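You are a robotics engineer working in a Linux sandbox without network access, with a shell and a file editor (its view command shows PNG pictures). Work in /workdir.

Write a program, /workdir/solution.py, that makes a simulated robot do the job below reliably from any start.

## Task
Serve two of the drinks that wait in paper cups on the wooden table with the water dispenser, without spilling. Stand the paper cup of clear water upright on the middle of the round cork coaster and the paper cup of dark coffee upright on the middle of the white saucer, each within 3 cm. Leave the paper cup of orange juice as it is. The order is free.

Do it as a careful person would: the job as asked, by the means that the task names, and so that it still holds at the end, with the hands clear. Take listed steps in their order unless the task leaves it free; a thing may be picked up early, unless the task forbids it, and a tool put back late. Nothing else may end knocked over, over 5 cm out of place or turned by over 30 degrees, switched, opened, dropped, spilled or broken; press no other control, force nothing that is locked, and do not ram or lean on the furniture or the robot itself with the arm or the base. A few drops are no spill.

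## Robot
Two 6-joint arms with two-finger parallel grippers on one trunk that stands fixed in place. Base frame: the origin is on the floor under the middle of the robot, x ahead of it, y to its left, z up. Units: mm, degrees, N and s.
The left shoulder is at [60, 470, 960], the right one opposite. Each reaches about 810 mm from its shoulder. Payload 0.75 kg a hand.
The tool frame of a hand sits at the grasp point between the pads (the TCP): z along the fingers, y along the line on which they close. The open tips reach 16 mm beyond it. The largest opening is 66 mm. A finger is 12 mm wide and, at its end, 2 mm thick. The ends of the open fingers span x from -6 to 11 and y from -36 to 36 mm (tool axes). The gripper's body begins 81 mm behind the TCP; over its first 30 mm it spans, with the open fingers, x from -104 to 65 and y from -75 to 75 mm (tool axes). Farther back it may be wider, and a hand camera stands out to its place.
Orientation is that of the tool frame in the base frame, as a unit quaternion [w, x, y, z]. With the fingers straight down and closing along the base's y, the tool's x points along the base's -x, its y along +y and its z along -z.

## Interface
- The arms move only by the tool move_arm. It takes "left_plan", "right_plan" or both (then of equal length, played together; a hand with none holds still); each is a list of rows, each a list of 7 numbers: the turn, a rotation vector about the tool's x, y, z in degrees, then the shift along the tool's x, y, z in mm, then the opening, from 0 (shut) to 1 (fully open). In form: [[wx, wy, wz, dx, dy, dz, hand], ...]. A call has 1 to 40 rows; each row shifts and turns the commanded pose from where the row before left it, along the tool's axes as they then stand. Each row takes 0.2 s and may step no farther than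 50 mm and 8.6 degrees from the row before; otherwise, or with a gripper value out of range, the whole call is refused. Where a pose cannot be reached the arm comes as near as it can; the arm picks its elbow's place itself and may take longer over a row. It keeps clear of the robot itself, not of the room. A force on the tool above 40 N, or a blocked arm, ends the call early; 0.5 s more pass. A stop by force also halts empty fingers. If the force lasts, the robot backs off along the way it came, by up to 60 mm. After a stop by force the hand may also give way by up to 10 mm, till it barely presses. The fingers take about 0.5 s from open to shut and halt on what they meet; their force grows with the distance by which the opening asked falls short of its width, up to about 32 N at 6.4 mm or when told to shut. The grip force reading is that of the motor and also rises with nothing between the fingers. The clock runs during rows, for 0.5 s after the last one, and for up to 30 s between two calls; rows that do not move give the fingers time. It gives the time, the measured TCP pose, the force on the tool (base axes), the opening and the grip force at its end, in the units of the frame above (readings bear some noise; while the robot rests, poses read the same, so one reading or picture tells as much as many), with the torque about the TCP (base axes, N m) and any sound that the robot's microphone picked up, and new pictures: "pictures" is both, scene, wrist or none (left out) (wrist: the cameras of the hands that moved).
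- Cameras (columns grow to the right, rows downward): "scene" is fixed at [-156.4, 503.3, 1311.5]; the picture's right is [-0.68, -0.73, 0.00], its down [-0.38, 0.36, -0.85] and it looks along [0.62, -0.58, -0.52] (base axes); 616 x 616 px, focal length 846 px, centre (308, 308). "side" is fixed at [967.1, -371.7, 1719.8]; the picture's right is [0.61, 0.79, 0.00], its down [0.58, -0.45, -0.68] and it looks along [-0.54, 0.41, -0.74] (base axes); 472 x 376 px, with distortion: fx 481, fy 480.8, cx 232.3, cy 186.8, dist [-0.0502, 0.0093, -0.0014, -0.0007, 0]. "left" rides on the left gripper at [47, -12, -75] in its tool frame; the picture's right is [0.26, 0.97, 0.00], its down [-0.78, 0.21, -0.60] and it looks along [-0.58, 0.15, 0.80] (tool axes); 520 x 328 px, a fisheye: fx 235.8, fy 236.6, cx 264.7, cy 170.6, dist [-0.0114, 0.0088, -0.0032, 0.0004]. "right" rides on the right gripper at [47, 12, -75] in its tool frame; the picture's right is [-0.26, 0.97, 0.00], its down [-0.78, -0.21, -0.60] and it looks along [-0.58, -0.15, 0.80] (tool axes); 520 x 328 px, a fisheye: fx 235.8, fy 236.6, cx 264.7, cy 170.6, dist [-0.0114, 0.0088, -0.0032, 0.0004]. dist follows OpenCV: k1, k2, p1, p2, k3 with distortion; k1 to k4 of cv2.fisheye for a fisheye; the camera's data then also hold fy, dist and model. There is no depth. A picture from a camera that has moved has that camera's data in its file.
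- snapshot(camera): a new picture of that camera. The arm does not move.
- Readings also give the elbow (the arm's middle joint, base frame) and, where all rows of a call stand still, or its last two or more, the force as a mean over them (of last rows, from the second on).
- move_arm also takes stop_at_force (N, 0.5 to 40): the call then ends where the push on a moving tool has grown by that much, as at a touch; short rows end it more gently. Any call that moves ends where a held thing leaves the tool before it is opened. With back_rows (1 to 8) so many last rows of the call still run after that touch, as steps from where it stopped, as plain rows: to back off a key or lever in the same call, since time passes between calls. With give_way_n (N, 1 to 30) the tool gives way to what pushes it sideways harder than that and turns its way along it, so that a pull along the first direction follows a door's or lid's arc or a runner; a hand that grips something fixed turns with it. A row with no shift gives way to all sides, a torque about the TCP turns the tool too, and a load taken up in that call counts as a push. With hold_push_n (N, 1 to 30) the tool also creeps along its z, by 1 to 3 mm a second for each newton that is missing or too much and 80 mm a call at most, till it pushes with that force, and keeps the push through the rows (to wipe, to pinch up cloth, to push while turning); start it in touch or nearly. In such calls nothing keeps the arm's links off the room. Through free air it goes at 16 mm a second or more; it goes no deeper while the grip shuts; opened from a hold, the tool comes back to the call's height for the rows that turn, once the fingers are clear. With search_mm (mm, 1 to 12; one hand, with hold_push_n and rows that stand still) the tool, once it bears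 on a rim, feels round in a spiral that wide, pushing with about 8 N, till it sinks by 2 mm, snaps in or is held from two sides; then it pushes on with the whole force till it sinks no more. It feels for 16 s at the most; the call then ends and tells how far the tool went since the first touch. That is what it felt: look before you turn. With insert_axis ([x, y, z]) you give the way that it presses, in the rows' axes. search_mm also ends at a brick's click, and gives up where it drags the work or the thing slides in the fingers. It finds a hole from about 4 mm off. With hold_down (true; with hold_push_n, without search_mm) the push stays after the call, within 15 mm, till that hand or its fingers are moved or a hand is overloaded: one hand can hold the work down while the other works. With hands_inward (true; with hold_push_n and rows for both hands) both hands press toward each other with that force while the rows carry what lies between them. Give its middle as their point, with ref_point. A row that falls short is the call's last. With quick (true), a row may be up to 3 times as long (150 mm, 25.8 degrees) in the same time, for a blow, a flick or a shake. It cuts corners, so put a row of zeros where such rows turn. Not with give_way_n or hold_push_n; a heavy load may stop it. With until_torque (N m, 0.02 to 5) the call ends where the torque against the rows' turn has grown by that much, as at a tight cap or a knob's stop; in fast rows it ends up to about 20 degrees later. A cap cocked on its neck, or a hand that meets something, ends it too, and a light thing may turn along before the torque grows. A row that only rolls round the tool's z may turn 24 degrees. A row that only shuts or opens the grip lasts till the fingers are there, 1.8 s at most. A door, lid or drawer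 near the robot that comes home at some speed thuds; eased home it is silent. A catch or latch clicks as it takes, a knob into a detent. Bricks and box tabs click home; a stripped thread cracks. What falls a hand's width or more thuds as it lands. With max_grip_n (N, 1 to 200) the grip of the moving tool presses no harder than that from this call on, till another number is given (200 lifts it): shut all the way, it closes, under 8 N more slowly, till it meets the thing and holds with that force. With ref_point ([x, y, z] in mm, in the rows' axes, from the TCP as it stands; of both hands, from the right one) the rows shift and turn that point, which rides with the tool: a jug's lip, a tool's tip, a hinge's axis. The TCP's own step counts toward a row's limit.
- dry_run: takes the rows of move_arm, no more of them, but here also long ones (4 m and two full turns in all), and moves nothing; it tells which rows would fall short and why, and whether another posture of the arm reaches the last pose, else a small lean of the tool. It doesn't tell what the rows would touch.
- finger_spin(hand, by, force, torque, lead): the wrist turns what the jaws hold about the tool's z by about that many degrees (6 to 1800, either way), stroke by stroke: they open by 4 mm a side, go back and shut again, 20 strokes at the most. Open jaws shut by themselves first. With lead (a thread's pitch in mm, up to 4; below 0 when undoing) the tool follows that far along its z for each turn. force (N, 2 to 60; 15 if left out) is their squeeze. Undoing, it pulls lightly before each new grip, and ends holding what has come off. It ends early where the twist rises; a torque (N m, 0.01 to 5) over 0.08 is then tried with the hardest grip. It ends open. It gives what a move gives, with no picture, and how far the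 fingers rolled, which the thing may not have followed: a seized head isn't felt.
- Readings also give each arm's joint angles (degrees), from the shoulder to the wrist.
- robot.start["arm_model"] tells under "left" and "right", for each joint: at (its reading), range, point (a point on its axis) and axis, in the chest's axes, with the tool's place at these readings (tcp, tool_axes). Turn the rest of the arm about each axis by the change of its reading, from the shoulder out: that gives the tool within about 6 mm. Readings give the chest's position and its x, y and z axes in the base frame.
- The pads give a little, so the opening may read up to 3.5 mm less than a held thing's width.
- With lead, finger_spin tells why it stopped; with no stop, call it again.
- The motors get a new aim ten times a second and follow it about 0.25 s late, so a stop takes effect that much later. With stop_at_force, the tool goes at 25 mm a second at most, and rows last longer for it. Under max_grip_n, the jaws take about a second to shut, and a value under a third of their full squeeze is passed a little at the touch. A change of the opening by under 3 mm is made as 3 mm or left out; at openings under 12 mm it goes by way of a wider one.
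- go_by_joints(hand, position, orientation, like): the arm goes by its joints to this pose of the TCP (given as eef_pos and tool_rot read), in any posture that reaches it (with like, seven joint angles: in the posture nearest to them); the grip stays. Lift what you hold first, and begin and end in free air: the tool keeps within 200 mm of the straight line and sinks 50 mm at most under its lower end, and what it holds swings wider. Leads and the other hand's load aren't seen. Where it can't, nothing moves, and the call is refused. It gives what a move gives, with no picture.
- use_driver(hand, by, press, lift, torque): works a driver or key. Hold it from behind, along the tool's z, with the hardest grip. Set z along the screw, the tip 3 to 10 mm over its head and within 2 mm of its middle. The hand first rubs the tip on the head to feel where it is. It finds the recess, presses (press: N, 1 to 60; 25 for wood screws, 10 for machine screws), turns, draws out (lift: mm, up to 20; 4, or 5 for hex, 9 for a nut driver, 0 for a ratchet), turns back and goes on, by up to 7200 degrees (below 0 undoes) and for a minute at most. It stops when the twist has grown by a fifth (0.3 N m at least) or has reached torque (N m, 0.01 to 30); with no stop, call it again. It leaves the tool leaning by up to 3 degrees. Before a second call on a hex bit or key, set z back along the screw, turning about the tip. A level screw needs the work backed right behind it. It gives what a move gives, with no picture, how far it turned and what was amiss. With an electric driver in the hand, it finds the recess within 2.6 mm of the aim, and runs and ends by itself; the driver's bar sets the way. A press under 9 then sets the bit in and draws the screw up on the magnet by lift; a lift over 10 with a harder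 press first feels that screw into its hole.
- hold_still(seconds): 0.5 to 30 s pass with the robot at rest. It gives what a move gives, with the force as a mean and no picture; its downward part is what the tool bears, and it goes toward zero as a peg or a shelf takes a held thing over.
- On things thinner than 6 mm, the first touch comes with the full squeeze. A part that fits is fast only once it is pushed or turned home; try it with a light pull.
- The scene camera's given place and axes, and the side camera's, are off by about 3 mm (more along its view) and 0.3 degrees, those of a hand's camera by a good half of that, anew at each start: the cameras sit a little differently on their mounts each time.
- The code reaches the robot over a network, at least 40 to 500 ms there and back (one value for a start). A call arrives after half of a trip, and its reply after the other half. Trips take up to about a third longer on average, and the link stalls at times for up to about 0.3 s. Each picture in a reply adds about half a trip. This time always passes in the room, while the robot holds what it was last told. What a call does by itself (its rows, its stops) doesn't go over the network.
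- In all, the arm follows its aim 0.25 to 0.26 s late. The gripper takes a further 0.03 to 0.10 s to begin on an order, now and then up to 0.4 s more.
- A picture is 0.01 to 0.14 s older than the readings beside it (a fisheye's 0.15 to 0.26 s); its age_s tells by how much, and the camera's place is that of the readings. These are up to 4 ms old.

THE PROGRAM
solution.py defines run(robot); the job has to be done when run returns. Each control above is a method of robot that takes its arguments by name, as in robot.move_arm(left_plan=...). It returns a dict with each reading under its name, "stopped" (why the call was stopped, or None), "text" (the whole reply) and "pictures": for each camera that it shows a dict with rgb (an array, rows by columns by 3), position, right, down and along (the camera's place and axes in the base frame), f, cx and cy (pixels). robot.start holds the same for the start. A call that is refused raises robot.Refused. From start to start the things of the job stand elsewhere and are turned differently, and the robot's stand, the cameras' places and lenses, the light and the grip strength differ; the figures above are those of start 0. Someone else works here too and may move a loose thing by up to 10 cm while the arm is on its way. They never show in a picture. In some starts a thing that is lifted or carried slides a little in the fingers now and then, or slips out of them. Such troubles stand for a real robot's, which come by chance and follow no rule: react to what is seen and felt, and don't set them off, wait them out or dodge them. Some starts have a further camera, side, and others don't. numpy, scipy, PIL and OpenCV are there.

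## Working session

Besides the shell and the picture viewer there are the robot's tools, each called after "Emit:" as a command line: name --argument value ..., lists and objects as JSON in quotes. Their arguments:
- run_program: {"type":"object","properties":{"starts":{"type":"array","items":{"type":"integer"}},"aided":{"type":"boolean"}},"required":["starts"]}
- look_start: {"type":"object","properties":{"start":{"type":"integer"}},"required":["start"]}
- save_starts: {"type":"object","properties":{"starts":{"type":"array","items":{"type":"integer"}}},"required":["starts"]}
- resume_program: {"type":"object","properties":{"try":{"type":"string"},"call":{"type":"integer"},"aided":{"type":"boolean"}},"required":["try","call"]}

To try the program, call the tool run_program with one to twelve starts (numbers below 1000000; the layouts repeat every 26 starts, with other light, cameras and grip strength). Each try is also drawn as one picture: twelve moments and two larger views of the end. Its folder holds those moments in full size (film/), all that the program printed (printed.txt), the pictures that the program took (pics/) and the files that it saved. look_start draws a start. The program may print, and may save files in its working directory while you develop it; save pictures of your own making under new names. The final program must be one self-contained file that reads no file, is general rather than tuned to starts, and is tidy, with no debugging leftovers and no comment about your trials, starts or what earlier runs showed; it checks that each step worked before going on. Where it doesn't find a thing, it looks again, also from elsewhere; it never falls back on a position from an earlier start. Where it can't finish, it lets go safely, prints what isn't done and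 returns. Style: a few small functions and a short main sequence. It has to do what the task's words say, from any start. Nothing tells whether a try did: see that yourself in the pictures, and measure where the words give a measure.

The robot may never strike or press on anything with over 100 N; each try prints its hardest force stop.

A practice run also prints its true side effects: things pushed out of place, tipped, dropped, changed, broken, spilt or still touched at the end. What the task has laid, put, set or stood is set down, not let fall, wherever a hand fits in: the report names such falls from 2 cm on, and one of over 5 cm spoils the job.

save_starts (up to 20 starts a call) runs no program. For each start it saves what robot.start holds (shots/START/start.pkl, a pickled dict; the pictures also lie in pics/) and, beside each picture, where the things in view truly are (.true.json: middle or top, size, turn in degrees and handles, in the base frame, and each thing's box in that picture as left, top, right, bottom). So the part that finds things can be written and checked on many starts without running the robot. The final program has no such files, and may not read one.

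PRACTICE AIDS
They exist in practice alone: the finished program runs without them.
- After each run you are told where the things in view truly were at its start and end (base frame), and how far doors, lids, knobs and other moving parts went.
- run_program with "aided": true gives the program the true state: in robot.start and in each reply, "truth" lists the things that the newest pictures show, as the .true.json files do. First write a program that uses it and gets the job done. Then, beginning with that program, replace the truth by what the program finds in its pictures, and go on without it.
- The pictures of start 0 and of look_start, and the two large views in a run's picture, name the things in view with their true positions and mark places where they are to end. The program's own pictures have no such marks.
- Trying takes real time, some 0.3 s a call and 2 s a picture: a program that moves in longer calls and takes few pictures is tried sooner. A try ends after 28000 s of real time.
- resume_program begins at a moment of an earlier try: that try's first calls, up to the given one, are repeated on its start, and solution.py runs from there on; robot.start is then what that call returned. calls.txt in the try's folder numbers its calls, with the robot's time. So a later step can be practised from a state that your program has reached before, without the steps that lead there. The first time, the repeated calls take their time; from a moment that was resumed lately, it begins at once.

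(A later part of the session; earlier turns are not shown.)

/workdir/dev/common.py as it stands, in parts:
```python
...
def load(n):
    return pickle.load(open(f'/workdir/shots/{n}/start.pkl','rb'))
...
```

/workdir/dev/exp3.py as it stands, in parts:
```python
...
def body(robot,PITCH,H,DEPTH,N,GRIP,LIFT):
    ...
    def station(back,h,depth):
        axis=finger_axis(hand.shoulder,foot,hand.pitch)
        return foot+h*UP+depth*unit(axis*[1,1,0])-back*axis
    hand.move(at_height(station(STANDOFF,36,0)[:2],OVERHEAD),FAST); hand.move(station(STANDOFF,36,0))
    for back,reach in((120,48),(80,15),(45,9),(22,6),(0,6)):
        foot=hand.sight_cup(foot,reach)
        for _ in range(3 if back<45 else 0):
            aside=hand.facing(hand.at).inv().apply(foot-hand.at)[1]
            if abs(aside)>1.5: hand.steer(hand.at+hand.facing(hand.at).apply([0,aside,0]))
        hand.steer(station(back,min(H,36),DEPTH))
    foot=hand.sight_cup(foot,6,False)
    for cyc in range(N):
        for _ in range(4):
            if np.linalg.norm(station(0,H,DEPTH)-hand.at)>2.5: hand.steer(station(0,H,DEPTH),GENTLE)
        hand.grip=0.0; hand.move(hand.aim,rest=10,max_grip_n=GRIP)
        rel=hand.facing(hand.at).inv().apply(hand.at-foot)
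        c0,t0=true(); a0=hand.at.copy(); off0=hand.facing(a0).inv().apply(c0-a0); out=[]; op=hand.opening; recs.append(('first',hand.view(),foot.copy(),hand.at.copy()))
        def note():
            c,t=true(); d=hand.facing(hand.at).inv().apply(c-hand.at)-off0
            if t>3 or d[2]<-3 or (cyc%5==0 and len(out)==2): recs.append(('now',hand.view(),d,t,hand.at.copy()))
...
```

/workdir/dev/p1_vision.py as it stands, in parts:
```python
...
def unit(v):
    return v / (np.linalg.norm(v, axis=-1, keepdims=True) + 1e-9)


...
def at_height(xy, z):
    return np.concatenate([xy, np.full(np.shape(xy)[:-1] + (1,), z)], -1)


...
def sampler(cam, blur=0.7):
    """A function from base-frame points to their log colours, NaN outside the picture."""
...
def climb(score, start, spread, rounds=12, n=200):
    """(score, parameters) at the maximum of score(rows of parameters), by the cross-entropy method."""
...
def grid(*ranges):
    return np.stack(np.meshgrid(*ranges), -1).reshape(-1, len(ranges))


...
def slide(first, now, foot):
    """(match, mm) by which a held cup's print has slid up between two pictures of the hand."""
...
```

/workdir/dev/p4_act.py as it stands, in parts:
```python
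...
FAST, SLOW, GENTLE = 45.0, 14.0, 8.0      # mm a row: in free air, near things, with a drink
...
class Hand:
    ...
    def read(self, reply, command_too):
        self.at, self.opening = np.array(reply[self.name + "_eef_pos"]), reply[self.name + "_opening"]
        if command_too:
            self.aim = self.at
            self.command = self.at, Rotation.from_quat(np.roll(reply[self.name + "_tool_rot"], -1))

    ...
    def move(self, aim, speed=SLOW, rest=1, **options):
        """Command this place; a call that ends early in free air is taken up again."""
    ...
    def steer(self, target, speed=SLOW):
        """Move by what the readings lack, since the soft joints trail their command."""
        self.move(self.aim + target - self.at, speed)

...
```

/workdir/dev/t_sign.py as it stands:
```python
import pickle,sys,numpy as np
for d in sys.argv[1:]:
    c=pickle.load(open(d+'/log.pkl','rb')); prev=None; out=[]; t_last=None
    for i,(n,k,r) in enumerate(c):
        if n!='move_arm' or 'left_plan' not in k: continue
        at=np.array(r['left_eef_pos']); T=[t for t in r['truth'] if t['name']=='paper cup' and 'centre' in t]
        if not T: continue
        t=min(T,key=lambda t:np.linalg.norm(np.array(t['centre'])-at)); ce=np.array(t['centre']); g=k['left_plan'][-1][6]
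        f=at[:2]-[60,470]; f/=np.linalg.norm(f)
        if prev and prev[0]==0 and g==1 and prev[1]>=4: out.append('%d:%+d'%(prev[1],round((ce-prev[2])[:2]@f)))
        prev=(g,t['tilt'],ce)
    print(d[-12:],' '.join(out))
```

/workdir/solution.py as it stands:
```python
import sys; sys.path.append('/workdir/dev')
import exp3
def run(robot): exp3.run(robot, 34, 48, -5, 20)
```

```bash
cd /workdir; python dev/t_sign.py runs/019_*; grep -B12 -A3 "heard" runs/019_start36/log.txt | cut -c1-190; for d in runs/01[4689]_*; do echo -n "$d "; grep -o "open [45][0-9.]* [0-9.]*" $d/log.txt | awk '{if($3>m)m=$3; if(!o||$2<o)o=$2; s+=$3;n++} END{print "maxF",m,"meanF",s/n,"minopen",o}'; done
```

```text
/019_start36 5:+4 13:+13 7:+4
/019_start41 7:+4 4:+3 5:+2 5:+3
/019_start43 12:-9 4:+2 9:+6 4:-1 5:+3 14:+12
        TRUE paper cup [570.0, 249.0, 796.0] tilt 6
#333 t610.3 L 3 rows d [ 2.1 -0.2  2.2] at [574.2 242.5 789.5] open 46.8 4.3 F [-13.1   5.2   6.6] j456 [  1.3 -15.3  -5.4]  
        TRUE paper cup [570.0, 249.0, 793.0] tilt 6
#334 t611.5 L 3 rows d [2.6 0.1 1.6] at [574.5 242.2 788.3] open 46.8 4.4 F [-10.5   3.8   7.8] j456 [  1.2 -15.7  -5.3]  
        TRUE paper cup [571.0, 249.0, 792.0] tilt 5
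#335 t612.8 L 3 rows d [2.8 0.3 1.3] at [574.9 241.9 785.6] open 46.8 4.2 F [-9.6  3.9  7.2] j456 [  1.  -16.2  -5.1]  
        TRUE paper cup [571.0, 248.0, 790.0] tilt 0
#336 t614.0 L 3 rows d [3.1 0.4 0.9] at [575.8 241.8 785.1] open 46.8 4.3 F [-5.8  1.9  8.4] j456 [  0.6 -17.1  -4.9]  
        TRUE paper cup [572.0, 248.0, 790.0] tilt 0
#337 t615.2 L 3 rows d [3.6 0.1 0.2] at [576.6 241.4 784.9] open 46.8 4.1 F [ 2.5 -2.3  6.5] j456 [  0.2 -17.7  -4.6]  
#338 t616.4 L 3 rows d [ 4.2  0.1 -0.5] at [576.1 241.7 784.8] open 46.8 4.7 F [ 5.6 -4.2  6.5] j456 [  0.  -18.6  -4.5]  
#339 t617.7 L 3 rows d [ 3.8  0.  -0. ] at [575.2 242.1 783.5] open 46.8 4.7 F [ 6.2 -4.4  8. ] j456 [  0.  -19.4  -4.5]  
#340 t624.1 L 26 rows d [0. 0. 0.] at [571.8 246.6 776.3] open 65.7 0.1 F [0.7 1.3 4.9] j456 [  1.4 -19.7  -5.4]  ['heard: crack']
        TRUE paper cup [571.0, 250.0, 790.0] tilt 0
#341 t625.2 L 2 rows d [0. 0. 0.] at [571.6 246.6 776. ] open 65.7 0.0 F [-0.3  1.8  3.7] j456 [  1.4 -19.7  -5.4]  
#342  cup fit 0.58 foot-tcp [  8.1  -0.3 -39.2] lean [ 2.1 -3.7]
runs/014_start32 maxF 5.1 meanF 2.01364 minopen 47.4
runs/014_start41 maxF 5.1 meanF 2.10247 minopen 46.8
runs/014_start43 maxF 4.6 meanF 1.96329 minopen 47.5
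runs/016_start41 maxF 5.2 meanF 4.20874 minopen 50.4
runs/016_start43 maxF 5.4 meanF 3.93063 minopen 50.5
runs/018_start26 maxF 6.3 meanF 3.83917 minopen 50.5
runs/018_start36 maxF 6.6 meanF 4.21365 minopen 48.4
runs/018_start41 maxF 6.8 meanF 4.19048 minopen 49.8
runs/018_start43 maxF 5.7 meanF 3.9349 minopen 49.8
runs/019_start36 maxF 5.7 meanF 4.13148 minopen 44.4
runs/019_start41 maxF 7.0 meanF 4.41734 minopen 49.6
runs/019_start43 maxF 6.0 meanF 4.04704 minopen 50.8
```

```bash
cd /workdir; python - <<'E'
s=open('dev/exp3.py').read()
s=s.replace("    for cyc in range(N):","""    if N==0:
        for _ in range(4):
            if np.linalg.norm(station(0,H,DEPTH)-hand.at)>2.5: hand.steer(station(0,H,DEPTH),GENTLE)
        hand.grip=0.0; o=[]
        for g in np.arange(3,12.1,0.5):
            hand.move(hand.aim,rest=18 if g==3 else 6,max_grip_n=float(g)); r=robot.calls[-1][2]
            o.append('%.1f:%.1f'%(g,hand.opening))
            if 'crack' in r['text']: o.append('CRACK'); break
        print(' '.join(o))
    for cyc in range(N):""")
open('dev/exp3.py','w').write(s)
E
sed -i 's/exp3.run(robot, .*/exp3.run(robot, 34, 48, -4, 0)/' solution.py
python - <<'E'
import pickle,numpy as np
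c=pickle.load(open('/workdir/runs/019_start36/log.pkl','rb'))
print(np.array(c[340][1]['left_plan'])[:,6]*66)
for i in range(322,341):
    n,k,r=c[i]
    if n=='move_arm': print(i,r['left_opening'],r['left_finger_force'],end=' | ')
E
```

```text
[42.8 42.8 42.8 46.  46.  46.  49.2 49.2 49.2 52.4 52.4 52.4 55.6 55.6
 55.6 58.8 58.8 58.8 62.  62.  62.  65.2 65.2 65.2 66.  66. ]
322 65.4 0.0 | 323 65.4 0.1 | 324 65.4 0.1 | 325 46.8 4.0 | 327 46.8 4.6 | 328 46.8 4.5 | 329 46.8 4.4 | 330 46.8 4.2 | 331 46.8 4.5 | 332 46.8 3.9 | 333 46.8 4.3 | 334 46.8 4.4 | 335 46.8 4.2 | 336 46.8 4.3 | 337 46.8 4.1 | 338 46.8 4.7 | 339 46.8 4.7 | 340 65.7 0.1 | 
```

Emit:
run_program --starts '[36,43]' --aided true

```text
start 36: the program ran to its end; ended at 61 s after 33 calls; force stops 0; side effects: cup broken; cup is still touched; picture: runs/020_start36/film.png
truly, at the start (base frame, mm): paper cup middle [592.0, 128.0, 790.0], turned -155.0 degrees; coaster top [512.0, -7.0, 756.0], turned -23.0 degrees; paper cup middle [525.0, 255.0, 790.0], turned -177.0 degrees; saucer top [420.0, 148.0, 756.0], turned 132.0 degrees; saucer middle [420.0, 148.0, 760.0], turned 132.0 degrees; coaster middle [512.0, -7.0, 753.0], turned -23.0 degrees; paper cup middle [656.0, 419.0, 790.0], turned -45.0 degrees
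truly, at the end (base frame, mm): paper cup middle [592.0, 128.0, 790.0], turned -155.0 degrees; coaster top [512.0, -7.0, 756.0], turned -23.0 degrees; paper cup middle [525.0, 257.0, 793.0], turned -177.0 degrees; saucer top [420.0, 148.0, 756.0], turned 132.0 degrees; saucer middle [420.0, 148.0, 760.0], turned 132.0 degrees; paper cup middle [656.0, 419.0, 790.0], turned -45.0 degrees; coaster middle [512.0, -7.0, 753.0], turned -23.0 degrees; hot tap lever middle [833.0, 6.0, 913.0], turned to -0.0 degrees (shut 0.0, open 13.0); drip grille middle [869.0, -25.0, 776.0], turned -45.0 degrees
truly, parts that move: hot tap lever turns from 0 (shut) to 13 (open) degrees: -0 at the start, -0 to -0 on the way, -0 at the end
3.0:56.6 3.5:55.4 4.0:54.5 4.5:53.8 5.0:53.1 5.5:52.4 6.0:51.5 6.5:51.4 7.0:50.8 7.5:50.3 8.0:49.3 8.5:47.3 9.0:46.3 CRACK

start 43: the program ran to its end; ended at 70 s after 34 calls; force stops 0; side effects: cup broken; cup is still touched; picture: runs/020_start43/film.png
truly, at the start (base frame, mm): paper cup middle [584.0, 57.0, 790.0], turned 10.0 degrees; coaster top [543.0, -100.0, 756.0], turned 120.0 degrees; paper cup middle [503.0, 196.0, 790.0], turned -172.0 degrees; saucer top [338.0, 115.0, 756.0], turned -45.0 degrees; saucer middle [338.0, 115.0, 760.0], turned -45.0 degrees; coaster middle [543.0, -100.0, 753.0], turned 120.0 degrees; paper cup middle [593.0, 412.0, 790.0], turned -45.0 degrees
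truly, at the end (base frame, mm): paper cup middle [584.0, 57.0, 790.0], turned 10.0 degrees; coaster top [543.0, -100.0, 756.0], turned 120.0 degrees; paper cup middle [503.0, 196.0, 794.0], turned -171.0 degrees; saucer top [338.0, 115.0, 756.0], turned -45.0 degrees; saucer middle [338.0, 115.0, 760.0], turned -45.0 degrees; paper cup middle [593.0, 412.0, 790.0], turned -45.0 degrees; coaster middle [543.0, -100.0, 753.0], turned 120.0 degrees; hot tap lever middle [833.0, -65.0, 913.0], turned to -0.0 degrees (shut 0.0, open 13.0)
truly, parts that move: hot tap lever turns from 0 (shut) to 13 (open) degrees: -0 at the start, -0 to -0 on the way, -0 at the end
3.0:53.3 3.5:53.3 4.0:53.3 4.5:53.3 5.0:53.3 5.5:53.3 6.0:52.6 6.5:51.9 7.0:51.5 7.5:51.2 8.0:50.3 8.5:49.1 9.0:48.4 9.5:47.0 10.0:45.9 CRACK
```

```bash
cd /workdir/dev; cat > t_slip.py <<'E'
from p4_act import *
import pickle,glob,time
np.set_printoptions(suppress=True,precision=1,linewidth=170)
def slip(first, now, foot, pinch, ahead):
    near = unit(at_height((first["position"] - foot)[:2], 0.0))
    angle, height = grid(np.linspace(-0.8, 0.8, 21), np.arange(0, RIM_H + 3, 1.5)).T[..., None]
    out = np.cos(angle) * near + np.sin(angle) * np.cross(UP, near)
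    wall = foot + (FOOT_R + TAPER * height) * out + height * UP
    def pattern(cam, points, blur):
        v = cam(points).mean(-1)
        return unit(np.nan_to_num(v - np.nanmean(v, -1, keepdims=True)))
    arm = wall - pinch
    def moved(rows):
        up, on, tilt = rows.T[..., None, None]
        tilt = np.radians(tilt)
        x, z = (arm @ ahead)[:, None] + 0*on, (arm @ UP)[:, None] + up
        return wall + (x*np.cos(tilt) + z*np.sin(tilt) + on - (arm @ ahead)[:, None]) * ahead + (z*np.cos(tilt) - x*np.sin(tilt) - (arm @ UP)[:, None]) * UP
    res=None
    before = pattern(sampler(first,1.5), wall, 0); S = sampler({**first, "rgb": now["rgb"]},1.5)
    score = lambda rows: pattern(S, moved(rows), 0) @ before
    rows = grid(np.arange(-24, 13, 1.5), [-4,0,4], np.arange(-24, 25, 4.0))
    sc, best = climb(score, rows[score(rows).argmax()], [1, 2, 3], 8, 100)
    up,on,tilt=best; t=np.radians(tilt); c=foot+40*UP-pinch; x,z=c@ahead,c[2]+up
    return sc,best,np.array([x*np.cos(t)+z*np.sin(t)+on-c@ahead, z*np.cos(t)-x*np.sin(t)-c[2]])
E=[]
for d in sorted(glob.glob('../runs/019_*')):
    for r in pickle.load(open(d+'/recs.pkl','rb')):
        if r[0]=='first': _,first,foot,at=r; continue
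        _,now,dd,t,at2=r; ahead=unit(at_height(at[:2]-[60,470],0.))
        t0=time.time(); sc,best,c=slip(first,now,foot,at,ahead); dt=time.time()-t0
        m,s=slide(first,now,foot)
        E.append((sc,abs(best[2])-t,c[0]-dd[0],c[1]-dd[2],s-dd[2],m))
        if t>=9 or sc<0.6 or abs(abs(best[2])-t)>4: print(d[-2:],'true',dd[[0,2]],t,'fit %.2f'%sc,best,c,'old %.2f %.1f'%(m,s))
E=np.array(E); print(len(E),'mean',E.mean(0),'sd',E.std(0),'max',np.abs(E).max(0),'min',E.min(0),dt)
E
python t_slip.py 2>&1 | grep -v Warn
```

```text
36 true [-0.6 -9.1] 6 fit 0.53 [-13.3   5.6  -1.2] [  6.  -13.1] old 0.69 -9.0
36 true [ 2.1 -3.3] 5 fit 0.85 [-4.6  2.9  0.4] [ 2.8 -4.7] old 0.82 -3.2
36 true [ -0.2 -11.8] 10 fit 0.62 [-14.8   4.1  -7.3] [  6.7 -14.1] old 0.50 -7.0
36 true [  1.  -11.2] 11 fit 0.68 [-13.1   1.9  -8.4] [  4.6 -12.2] old 0.46 -6.8
36 true [ 4.6 -1.1] 13 fit 0.83 [-2.8  5.2 -9.4] [ 6.6 -1.9] old 0.59 3.0
36 true [ 0.6 -1.3] 9 fit 0.80 [-1.7 -0.3 -7.4] [ 1.1 -1.2] old 0.67 0.2
41 true [0.8 0.3] 5 fit 0.98 [-0.2 -0.1 -0.2] [-0.  -0.2] old 0.97 -0.2
41 true [ 0.6 -6.4] 5 fit 0.87 [-6.   0.1 -0.4] [ 0.2 -6. ] old 0.88 -6.2
43 true [-2.4 -6.9] 19 fit 0.74 [-8.8  6.4 23. ] [ -0.2 -10.5] old 0.60 -3.8
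43 true [-2.2 -6.5] 18 fit 0.84 [-3.6 -0.1  9.9] [-2.  -4.7] old 0.62 -3.8
43 true [-3.1  1.2] 12 fit 0.81 [ 1.7 -3.   9. ] [-3.8  0.6] old 0.60 3.5
43 true [ 1.2 -5.9] 9 fit 0.73 [-6.4  2.2 -6.5] [ 3.7 -5.9] old 0.49 -3.0
43 true [3.6 1. ] 9 fit 0.95 [ 0.3  3.5 -5.8] [4.2 0.8] old 0.73 2.5
43 true [-1.8 -7.4] 9 fit 0.75 [-7.5  4.1 13.4] [ 0.4 -8.5] old 0.81 -5.0
43 true [-1.  -6.6] 9 fit 0.88 [-5.   0.7  6.9] [-0.8 -5.6] old 0.82 -5.0
43 true [-1.1 -3.5] 4 fit 0.97 [-3.4 -0.8  8. ] [-2.4 -4.2] old 0.79 -3.8
43 true [ 1.2 -7.1] 9 fit 0.63 [-8.2  1.9 -7.5] [ 4.4 -7.6] old 0.54 -4.2
43 true [ 0.9 -9.7] 13 fit 0.62 [-8.7 -1.6 -9.5] [ 1.5 -7.9] old 0.47 -4.8
43 true [ 2.4 -3.6] 14 fit 0.83 [-4.1  0.6 -8.7] [ 2.9 -3.4] old 0.71 -2.0
81 mean [ 0.8 -0.9  1.2 -0.3  0.9  0.8] sd [0.1 2.3 1.8 1.1 1.3 0.1] max [1.  8.1 7.  4.  4.9 1. ] min [ 0.5 -8.1 -1.9 -4.  -1.1  0.5] 0.3714172840118408
```

```bash
cd /workdir/dev; cat > t_slip2.py <<'E'
from p4_act import *
import pickle,glob,sys
np.set_printoptions(suppress=True,precision=2,linewidth=170)
def slide2(first, now, foot, lo, hi, ang, blur, hp):
    near = unit(at_height((first["position"] - foot)[:2], 0.0))
    A=np.linspace(-ang, ang, 21); Hh=np.arange(lo, hi*1.0)
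    angle, height = grid(A, Hh).T[..., None]
    out = np.cos(angle) * near + np.sin(angle) * np.cross(UP, near)
    wall = foot + (FOOT_R + TAPER * height) * out + height * UP
    slides = np.arange(-25, 25, 0.25)
    before = sampler(first,blur)(wall).mean(-1)
    after = sampler({**first, "rgb": now["rgb"]},blur)(wall + slides[:, None, None] * UP).mean(-1)
    before, after = (unit(np.nan_to_num(v - np.nanmean(v, -1, keepdims=True))) for v in (before, after))
    match = after @ before
    return match.max(), slides[match.argmax()]
D=[]
for d in sorted(glob.glob('../runs/019_*')):
    for r in pickle.load(open(d+'/recs.pkl','rb')):
        if r[0]=='first': _,first,foot,at=r; continue
        D.append((first,r[1],foot,r[2][2],r[3]))
for a in [(-3,45,.6,.7,0),(0,60,.6,.7,0),(0,81,.6,.7,0),(0,81,.8,1.5,0),(10,81,.8,1.5,0),(0,84,.4,1.5,0),(20,70,.8,1.5,0)]:
    E=np.array([(lambda m,s:(m,s-z))(*slide2(f,n,ft,*a)) for f,n,ft,z,t in D]); print(a,'match',E[:,0].min().round(2),'err',E[:,1].mean().round(1),E[:,1].std().round(1),E[:,1].min().round(1),E[:,1].max().round(1))
out=[]
for f,n,ft,z,t in sorted(D,key=lambda x:-x[4])[:9:3]+sorted(D,key=lambda x:x[3])[:1]:
    out.append(np.vstack([(255*(c['rgb'][:,80:440,::-1]/255.)**0.6).astype(np.uint8) for c in (f,n)]))
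cv2.imwrite('../view/m.png',np.hstack(out))
E
python t_slip2.py 2>&1 | grep -v Warn
```

```text
(-3, 45, 0.6, 0.7, 0) match 0.46 err 0.9 1.3 -1.1 4.9
(0, 60, 0.6, 0.7, 0) match 0.46 err 0.8 1.4 -1.3 4.9
(0, 81, 0.6, 0.7, 0) match 0.28 err 0.4 1.3 -2.0 4.7
(0, 81, 0.8, 1.5, 0) match 0.3 err 0.6 1.3 -1.9 4.5
(10, 81, 0.8, 1.5, 0) match 0.21 err -0.1 1.3 -3.1 4.5
(0, 84, 0.4, 1.5, 0) match 0.23 err 0.3 1.2 -1.4 4.4
(20, 70, 0.8, 1.5, 0) match 0.25 err 0.9 2.3 -5.1 7.0
```

View /workdir/view/m.png

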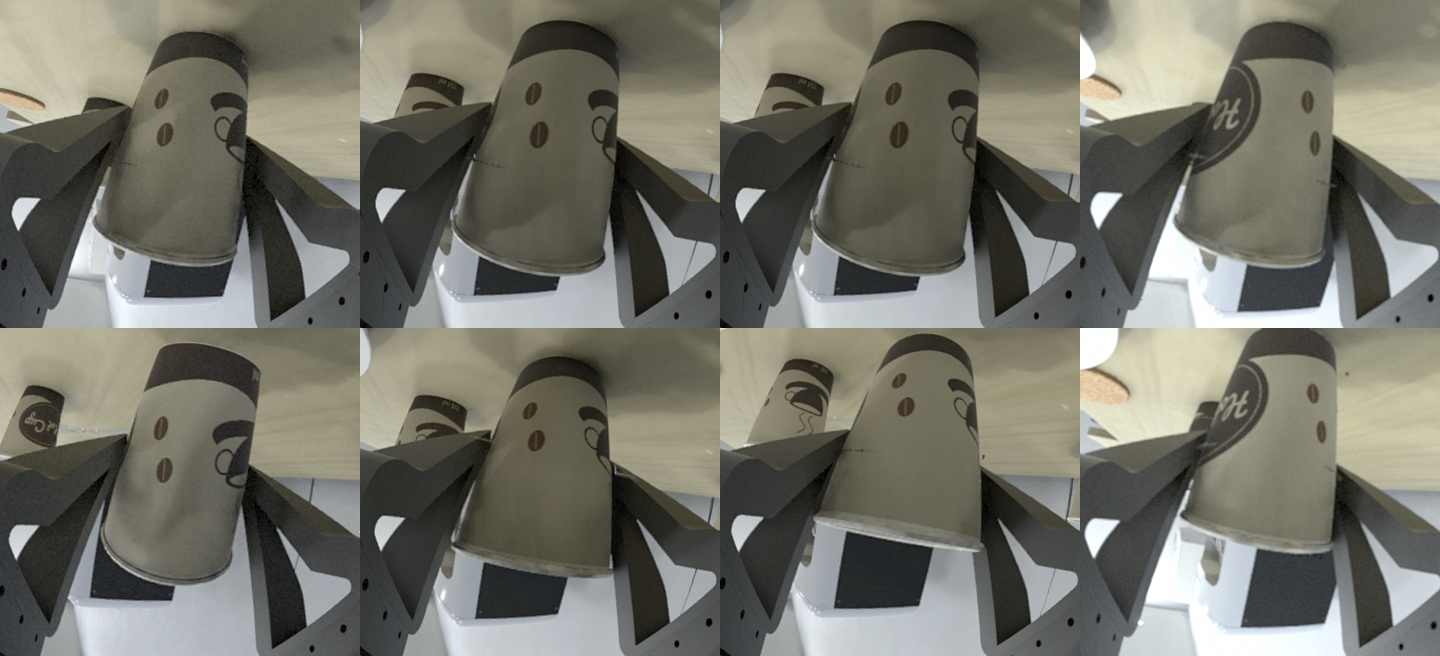

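```bash
cd /workdir; cat dev/p1_vision.py; cat dev/p2_world.py
```

```text
"""Serve the water on the cork coaster and the coffee on the saucer.

A cup's rim is wider than the jaws open, so a cup is taken low on its tapered
body, from the side, with the fingers sloping down. Lengths are in mm.
"""
import copy
import heapq
import itertools
from collections import Counter, namedtuple

import cv2
import numpy as np
from scipy.spatial.transform import Rotation
from devlog import log  # DEV

UP = np.array([0.0, 0.0, 1.0])
TABLE = 750.0
FOOT_R, WALL_R, RIM_R, RIM_H = 25.0, 34.3, 35.0, 78.5     # the paper cup
TAPER = (WALL_R - FOOT_R) / RIM_H
SEAT_H = 6.0                                              # coaster's top, saucer's well
GOALS = {"coffee": "saucer", "water": "coaster"}
KINDS = {"saucer": "saucer", "coaster": "coaster", "water": "cup", "coffee": "cup", "juice": "cup"}
# Round edges: radius, height over the table, and the mix of log R, G, B that is higher inside.
EDGES = {"saucer": (75.0, 19.0, [-1.0, 0, 3.5]),
         "coaster": (50.0, SEAT_H, [10.0, -9.0, 0]),
         "cup": (36.5, RIM_H, [0, 0, 3.0])}
AREA = np.stack(np.meshgrid(np.arange(150, 860, 2.0), np.arange(-400, 640, 2.0)), -1)


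class Trouble(Exception):
    """A step did not work out."""


def unit(v):
    return v / (np.linalg.norm(v, axis=-1, keepdims=True) + 1e-9)


def dist(a, b):
    return np.linalg.norm(np.asarray(a)[..., :2] - np.asarray(b)[..., :2], axis=-1)


def at_height(xy, z):
    return np.concatenate([xy, np.full(np.shape(xy)[:-1] + (1,), z)], -1)


def circle(n):
    a = np.linspace(0, 2 * np.pi, n, endpoint=False)
    return np.stack([np.cos(a), np.sin(a), 0 * a], -1)


# ---------------------------------------------------------------- seeing

def project(cam, points):
    """Pixels of base-frame points."""
    x, y, z = ((points - cam["position"]) @ cam[k] for k in ("right", "down", "along"))
    if cam.get("model") == "fisheye":
        r = np.hypot(x, y) + 1e-9
        t = np.arctan2(r, z)
        gain = t * np.polyval([*cam["dist"][::-1], 1], t * t) / r
        a, b = x * gain, y * gain
    else:
        k1, k2, p1, p2, k3 = cam.get("dist", np.zeros(5))
        a, b = (np.clip(v / np.maximum(z, 1), -1, 1) for v in (x, y))
        r2 = a * a + b * b
        gain = np.polyval([k3, k2, k1, 1], r2)
        a, b = (a * gain + 2 * p1 * a * b + p2 * (r2 + 2 * a * a),
                b * gain + 2 * p2 * a * b + p1 * (r2 + 2 * b * b))
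    return np.stack([cam["cx"] + cam["f"] * a, cam["cy"] + cam.get("fy", cam["f"]) * b], -1)


def sampler(cam, blur=0.7):
    """A function from base-frame points to their log colours, NaN outside the picture."""
    image = np.log(cv2.GaussianBlur(cam["rgb"].astype(np.float32), (0, 0), blur) + 8)

    def colours(points):
        pixels = project(cam, points).astype(np.float32)
        return cv2.remap(image, np.atleast_3d(pixels.T).T, None, cv2.INTER_LINEAR,
                         borderValue=(np.nan,) * 3).reshape(points.shape)
    return colours


def support(contrast):
    """Mean evidence along an outline, up to 1; no single point counts for much."""
    return np.tanh(np.nan_to_num(contrast).clip(-0.2)).mean(-1)


def cup_score(cam, colours, foot, axis, reach=1.0):
    """How well cups (rows of foot and axis) match the bright rim, dark foot and two sides."""
    foot, axis = foot[:, None], axis[:, None]
    eye = cam["position"] - foot
    eye_h = (eye * axis).sum(-1, keepdims=True)
    near = unit(eye - eye_h * axis)
    pixel = reach * np.linalg.norm(eye, axis=-1, keepdims=True) / cam["f"]
    limb = np.arccos(np.clip((FOOT_R + TAPER * eye_h) / (eye * near).sum(-1, keepdims=True), -1, 1))

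    def arc(angle, radius, height):
        out = np.cos(angle) * near + np.sin(angle) * np.cross(axis, near)
        points = foot + radius * out + height * axis
        across = unit(np.cross(np.cross(axis, out), points - cam["position"]))
        return points, out, across

    half = np.where(eye_h > RIM_H + 3, np.pi, 1.3)
    points, _, across = arc(np.linspace(-1, 1, 48, endpoint=False)[:, None] * half, RIM_R, RIM_H)
    step = across * np.maximum(2.3 * reach, 2 * pixel)
    rim = colours(points) - np.maximum(colours(points + step), colours(points - step))
    points, _, across = arc(np.linspace(-0.9, 0.9, 20)[:, None] * limb, FOOT_R, 0)
    step = 1.2 * pixel * across * np.sign((across * (points - foot - 40 * axis)).sum(-1, keepdims=True))
    base = colours(points + step) - colours(points - step)
    height = np.tile(np.linspace(5, 70, 14), 2)[:, None]
    points, out, _ = arc(np.repeat([-1, 1], 14)[:, None] * limb, FOOT_R + TAPER * height, height)
    sides = colours(points + 1.2 * pixel * out) - colours(points - 1.2 * pixel * out)
    return (0.4 * support(4 * rim[..., 2]) + 0.3 * support(2 * base.mean(-1))
            + 0.3 * support(2 * np.linalg.norm(sides, axis=-1)))


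def disc_score(colours, kind, foot):
    """How well coasters or saucers (rows of foot) match their round edge."""
    radius, height, mix = EDGES[kind]
    centre = foot[:, None] + height * UP
    step = colours(centre + (radius - 3.5) * circle(60)) - colours(centre + (radius + 3.5) * circle(60))
    return support(np.minimum(step @ mix, 10 * step[..., 0 if kind == "coaster" else 2] + 1))


def climb(score, start, spread, rounds=12, n=200):
    """(score, parameters) at the maximum of score(rows of parameters), by the cross-entropy method."""
    rng = np.random.default_rng(0)
    mean, cov = np.array(start, float), np.diag(np.square(spread, dtype=float))
    for _ in range(rounds):
        tries = rng.multivariate_normal(mean, cov, n)
        best = tries[np.argsort(-score(tries))[:n // 10]]
        cov = 0.3 * cov + 0.7 * (best - mean).T @ (best - mean) / len(best)
        mean = best.mean(0)
    return float(score(mean[None])[0]), mean


def round_edges(colours, kind, count):
    """The likeliest places of such a round edge, from a top view of its plane."""
    radius, height, mix = EDGES[kind]
    view = colours(at_height(AREA, TABLE + height)) @ np.float32(mix)
    slope = np.nan_to_num(np.stack(np.gradient(cv2.GaussianBlur(view, (0, 0), 0.7))[::-1]))
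    slope /= np.linalg.norm(slope, axis=0) + 0.2
    offsets = 2 * np.mgrid[-42:43, -42:43][::-1]
    length = np.linalg.norm(offsets, axis=0) + 1e-9
    kernels = -offsets / length * np.exp(-0.5 * ((length - radius) / 1.5) ** 2)
    votes = sum(cv2.filter2D(s, -1, k) for s, k in zip(slope, kernels))
    peaks = votes == cv2.dilate(votes, np.ones((21, 21)))
    return AREA[peaks][np.argsort(-votes[peaks])[:count]]


def find(cam, kind, hints=()):
    """(score, foot) of each thing of this kind that the picture may show, best first."""
    colours = sampler(cam, 1.2 if kind == "coaster" else 0.8)
    spread = [3, 3, 3 if cam.get("model") == "fisheye" and kind == "cup" else 0.1]

    def score(feet):
        return cup_score(cam, colours, feet, UP[None]) if kind == "cup" else disc_score(colours, kind, feet)
    places = [*round_edges(colours, kind, 6 if kind == "cup" else 3), *hints]
    return sorted((climb(score, [*xy, TABLE], spread, 8, 100) for xy in places), key=lambda f: -f[0])


def drink(cam, foot):
    """What a cup holds, by the colours in its mouth against its white rim; None if unclear."""
    colours = sampler(cam)
    mouth = foot + RIM_H * UP
    rim = colours(mouth + RIM_R * circle(48))
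    if np.isnan(rim).mean() > 0.5:
        return None
    inside = colours(np.concatenate([mouth + r * circle(2 * r) for r in range(4, 31, 3)]))
    inside -= np.nanmedian(rim, axis=0)
    warmth, light = inside[:, 0] - inside[:, 2], inside.mean(1)
    if ((warmth > 0.6) & (inside[:, 0] > -0.8)).mean() > 0.1:
        return "juice"
    if ((warmth > 0.05) & (light < -0.9)).mean() > 0.035:
        return "coffee"
    return "water" if ((warmth < -0.06) & (light > -1.1)).mean() > 0.35 else None


def find_juice(cam):
    """(score, place) of the largest bright orange patch at the height of a cup's mouth."""
    red, green, blue = np.moveaxis(sampler(cam)(at_height(AREA, TABLE + RIM_H - 10)), -1, 0)
    share = cv2.GaussianBlur(np.float32((red - blue > 1.1) & (green - blue > 0.65) & (red > 4)), (0, 0), 8)
    return share.max(), AREA.reshape(-1, 2)[share.argmax()]


def grid(*ranges):
    return np.stack(np.meshgrid(*ranges), -1).reshape(-1, len(ranges))


def fit_cup(cam, foot, reach):
    """(score, foot, axis) of the cup that a close picture shows within reach of this foot."""
    middle = foot + 40 * UP
    along = unit(middle - cam["position"])
    across = unit(np.cross(along, UP))

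    def cups(rows):
        axis = unit(UP + at_height(np.radians(rows[:, 3:]), 0.0))
        return middle + rows[:, :3] @ [across, np.cross(across, along), along] - 40 * axis, axis
    rough, fine = sampler(cam, 1.6), sampler(cam)
    steps = np.arange(-reach, reach + 1, 3.0)
    rows = grid(steps, steps, np.array([-1, 0, 1]) * min(reach, 15), [0], [0])
    best = rows[cup_score(cam, rough, *cups(rows), 1.8).argmax()]
    _, best = climb(lambda r: cup_score(cam, rough, *cups(r), 1.5), best, [2, 2, 6, 4, 4], 8, 300)
    score, best = climb(lambda r: cup_score(cam, fine, *cups(r)), best, [1, 1, 2, 1.5, 1.5], 12, 300)
    feet, axes = cups(best[None])
    return score, feet[0], axes[0]


def fit_disc(cam, kind, foot, reach):
    """(score, foot) of the coaster or saucer that a close picture shows within reach of this foot."""
    colours = sampler(cam, 1.2)
    steps = np.arange(-reach, reach + 1, 3.0)
    rows = foot + grid(steps, steps, [-8, -4, 0, 4, 8])
    best = rows[disc_score(colours, kind, rows).argmax()]
    return climb(lambda r: disc_score(colours, kind, r), best, [2, 2, 2])


def slide(first, now, foot):
    """(match, mm) by which a held cup's print has slid up between two pictures of the hand."""
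    near = unit(at_height((first["position"] - foot)[:2], 0.0))
    angle, height = grid(np.linspace(-0.6, 0.6, 21), np.arange(-3, 45.0)).T[..., None]
    out = np.cos(angle) * near + np.sin(angle) * np.cross(UP, near)
    wall = foot + (FOOT_R + TAPER * height) * out + height * UP
    slides = np.arange(-25, 25, 0.25)
    before = sampler(first)(wall).mean(-1)
    after = sampler({**first, "rgb": now["rgb"]})(wall + slides[:, None, None] * UP).mean(-1)
    before, after = (unit(np.nan_to_num(v - np.nanmean(v, -1, keepdims=True))) for v in (before, after))
    match = after @ before
    return match.max(), slides[match.argmax()]
from p1_vision import *  # DEV


# ---------------------------------------------------------------- keeping track

SURE = {"saucer": 0.55, "coaster": 0.56, "cup": 0.45}      # scores that show a thing in a new place
LIKELY = 0.35                                              # and in its old place


class Table:
    """Where the things stand, in the scene camera's measure."""

    def __init__(self, robot):
        self.robot = robot
        self.fixed = [name for name in ("scene", "side") if name in robot.start["pictures"]]
        self.things, self.places, self.shifts, self.setbacks = {}, [], {}, Counter()

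    def floor(self, xy):
        """Height of what a cup stands on at this place."""
        seats = [goal for goal in GOALS.values() if goal in self.things]
        return TABLE + SEAT_H * any(dist(xy, self.things[seat]) < EDGES[seat][0] for seat in seats)

    def sightings(self, cam, shift):
        """Where a picture shows each thing; one that is known can't have gone far."""
        seen = {}
        for kind in EDGES:
            known = {name: xy - shift for name, xy in self.things.items() if KINDS[name] == kind}
            for score, foot in find(cam, kind, known.values()):
                name = next((name for name in known if dist(known[name], foot) < 25), None)
                if not name and score > SURE[kind]:
                    name = drink(cam, foot) if kind == "cup" else kind
                if name and score > LIKELY and dist(known.get(name, foot), foot) < 150:
                    if kind == "cup" and cam.get("model") != "fisheye":
                        eye = cam["position"] - foot
                        foot = foot + eye / eye[2] * (self.floor(foot[:2] + shift) - TABLE)
                    if name not in seen: log("   ", name, foot[:2], round(score, 2), end=";")  # DEV
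                    seen.setdefault(name, foot[:2])
        score, xy = find_juice(cam)
        if score > 0.18:
            if "juice" not in seen: log("    juice~", xy, round(score, 2), end=";")  # DEV
            seen.setdefault("juice", xy)
        log()  # DEV
        return seen

    def look(self, cameras, held=None):
        """Take new pictures, the earlier cameras counting first; gives the names seen."""
        fresh = {}
        for camera in cameras:
            shift = self.shifts.get(camera, np.zeros(2))
            log("  look", camera, end=":")  # DEV
            seen = self.sightings(self.robot.snapshot(camera=camera)["pictures"][camera], shift)
            seen.pop(held, None)
            common = [fresh[name] - seen[name] for name in seen if name in fresh]
            if len(common) > 1:
                shift = self.shifts[camera] = np.median(common, axis=0)
            for name, xy in seen.items():
                rivals = [fresh[other] for other in fresh if KINDS[other] == KINDS[name]]
                if all(dist(xy + shift, rival) > 60 for rival in rivals):
                    fresh.setdefault(name, xy + shift)
        self.things.update(fresh)
        self.places += fresh.values()
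        return set(fresh)

    def changed(self, held=None):
        """Whether the fixed cameras show that something has been moved."""
        before = dict(self.things)
        return any(dist(self.things[name], before[name]) > (40 if name == "juice" else 14)
                   for name in self.look(self.fixed, held) & set(before))
```

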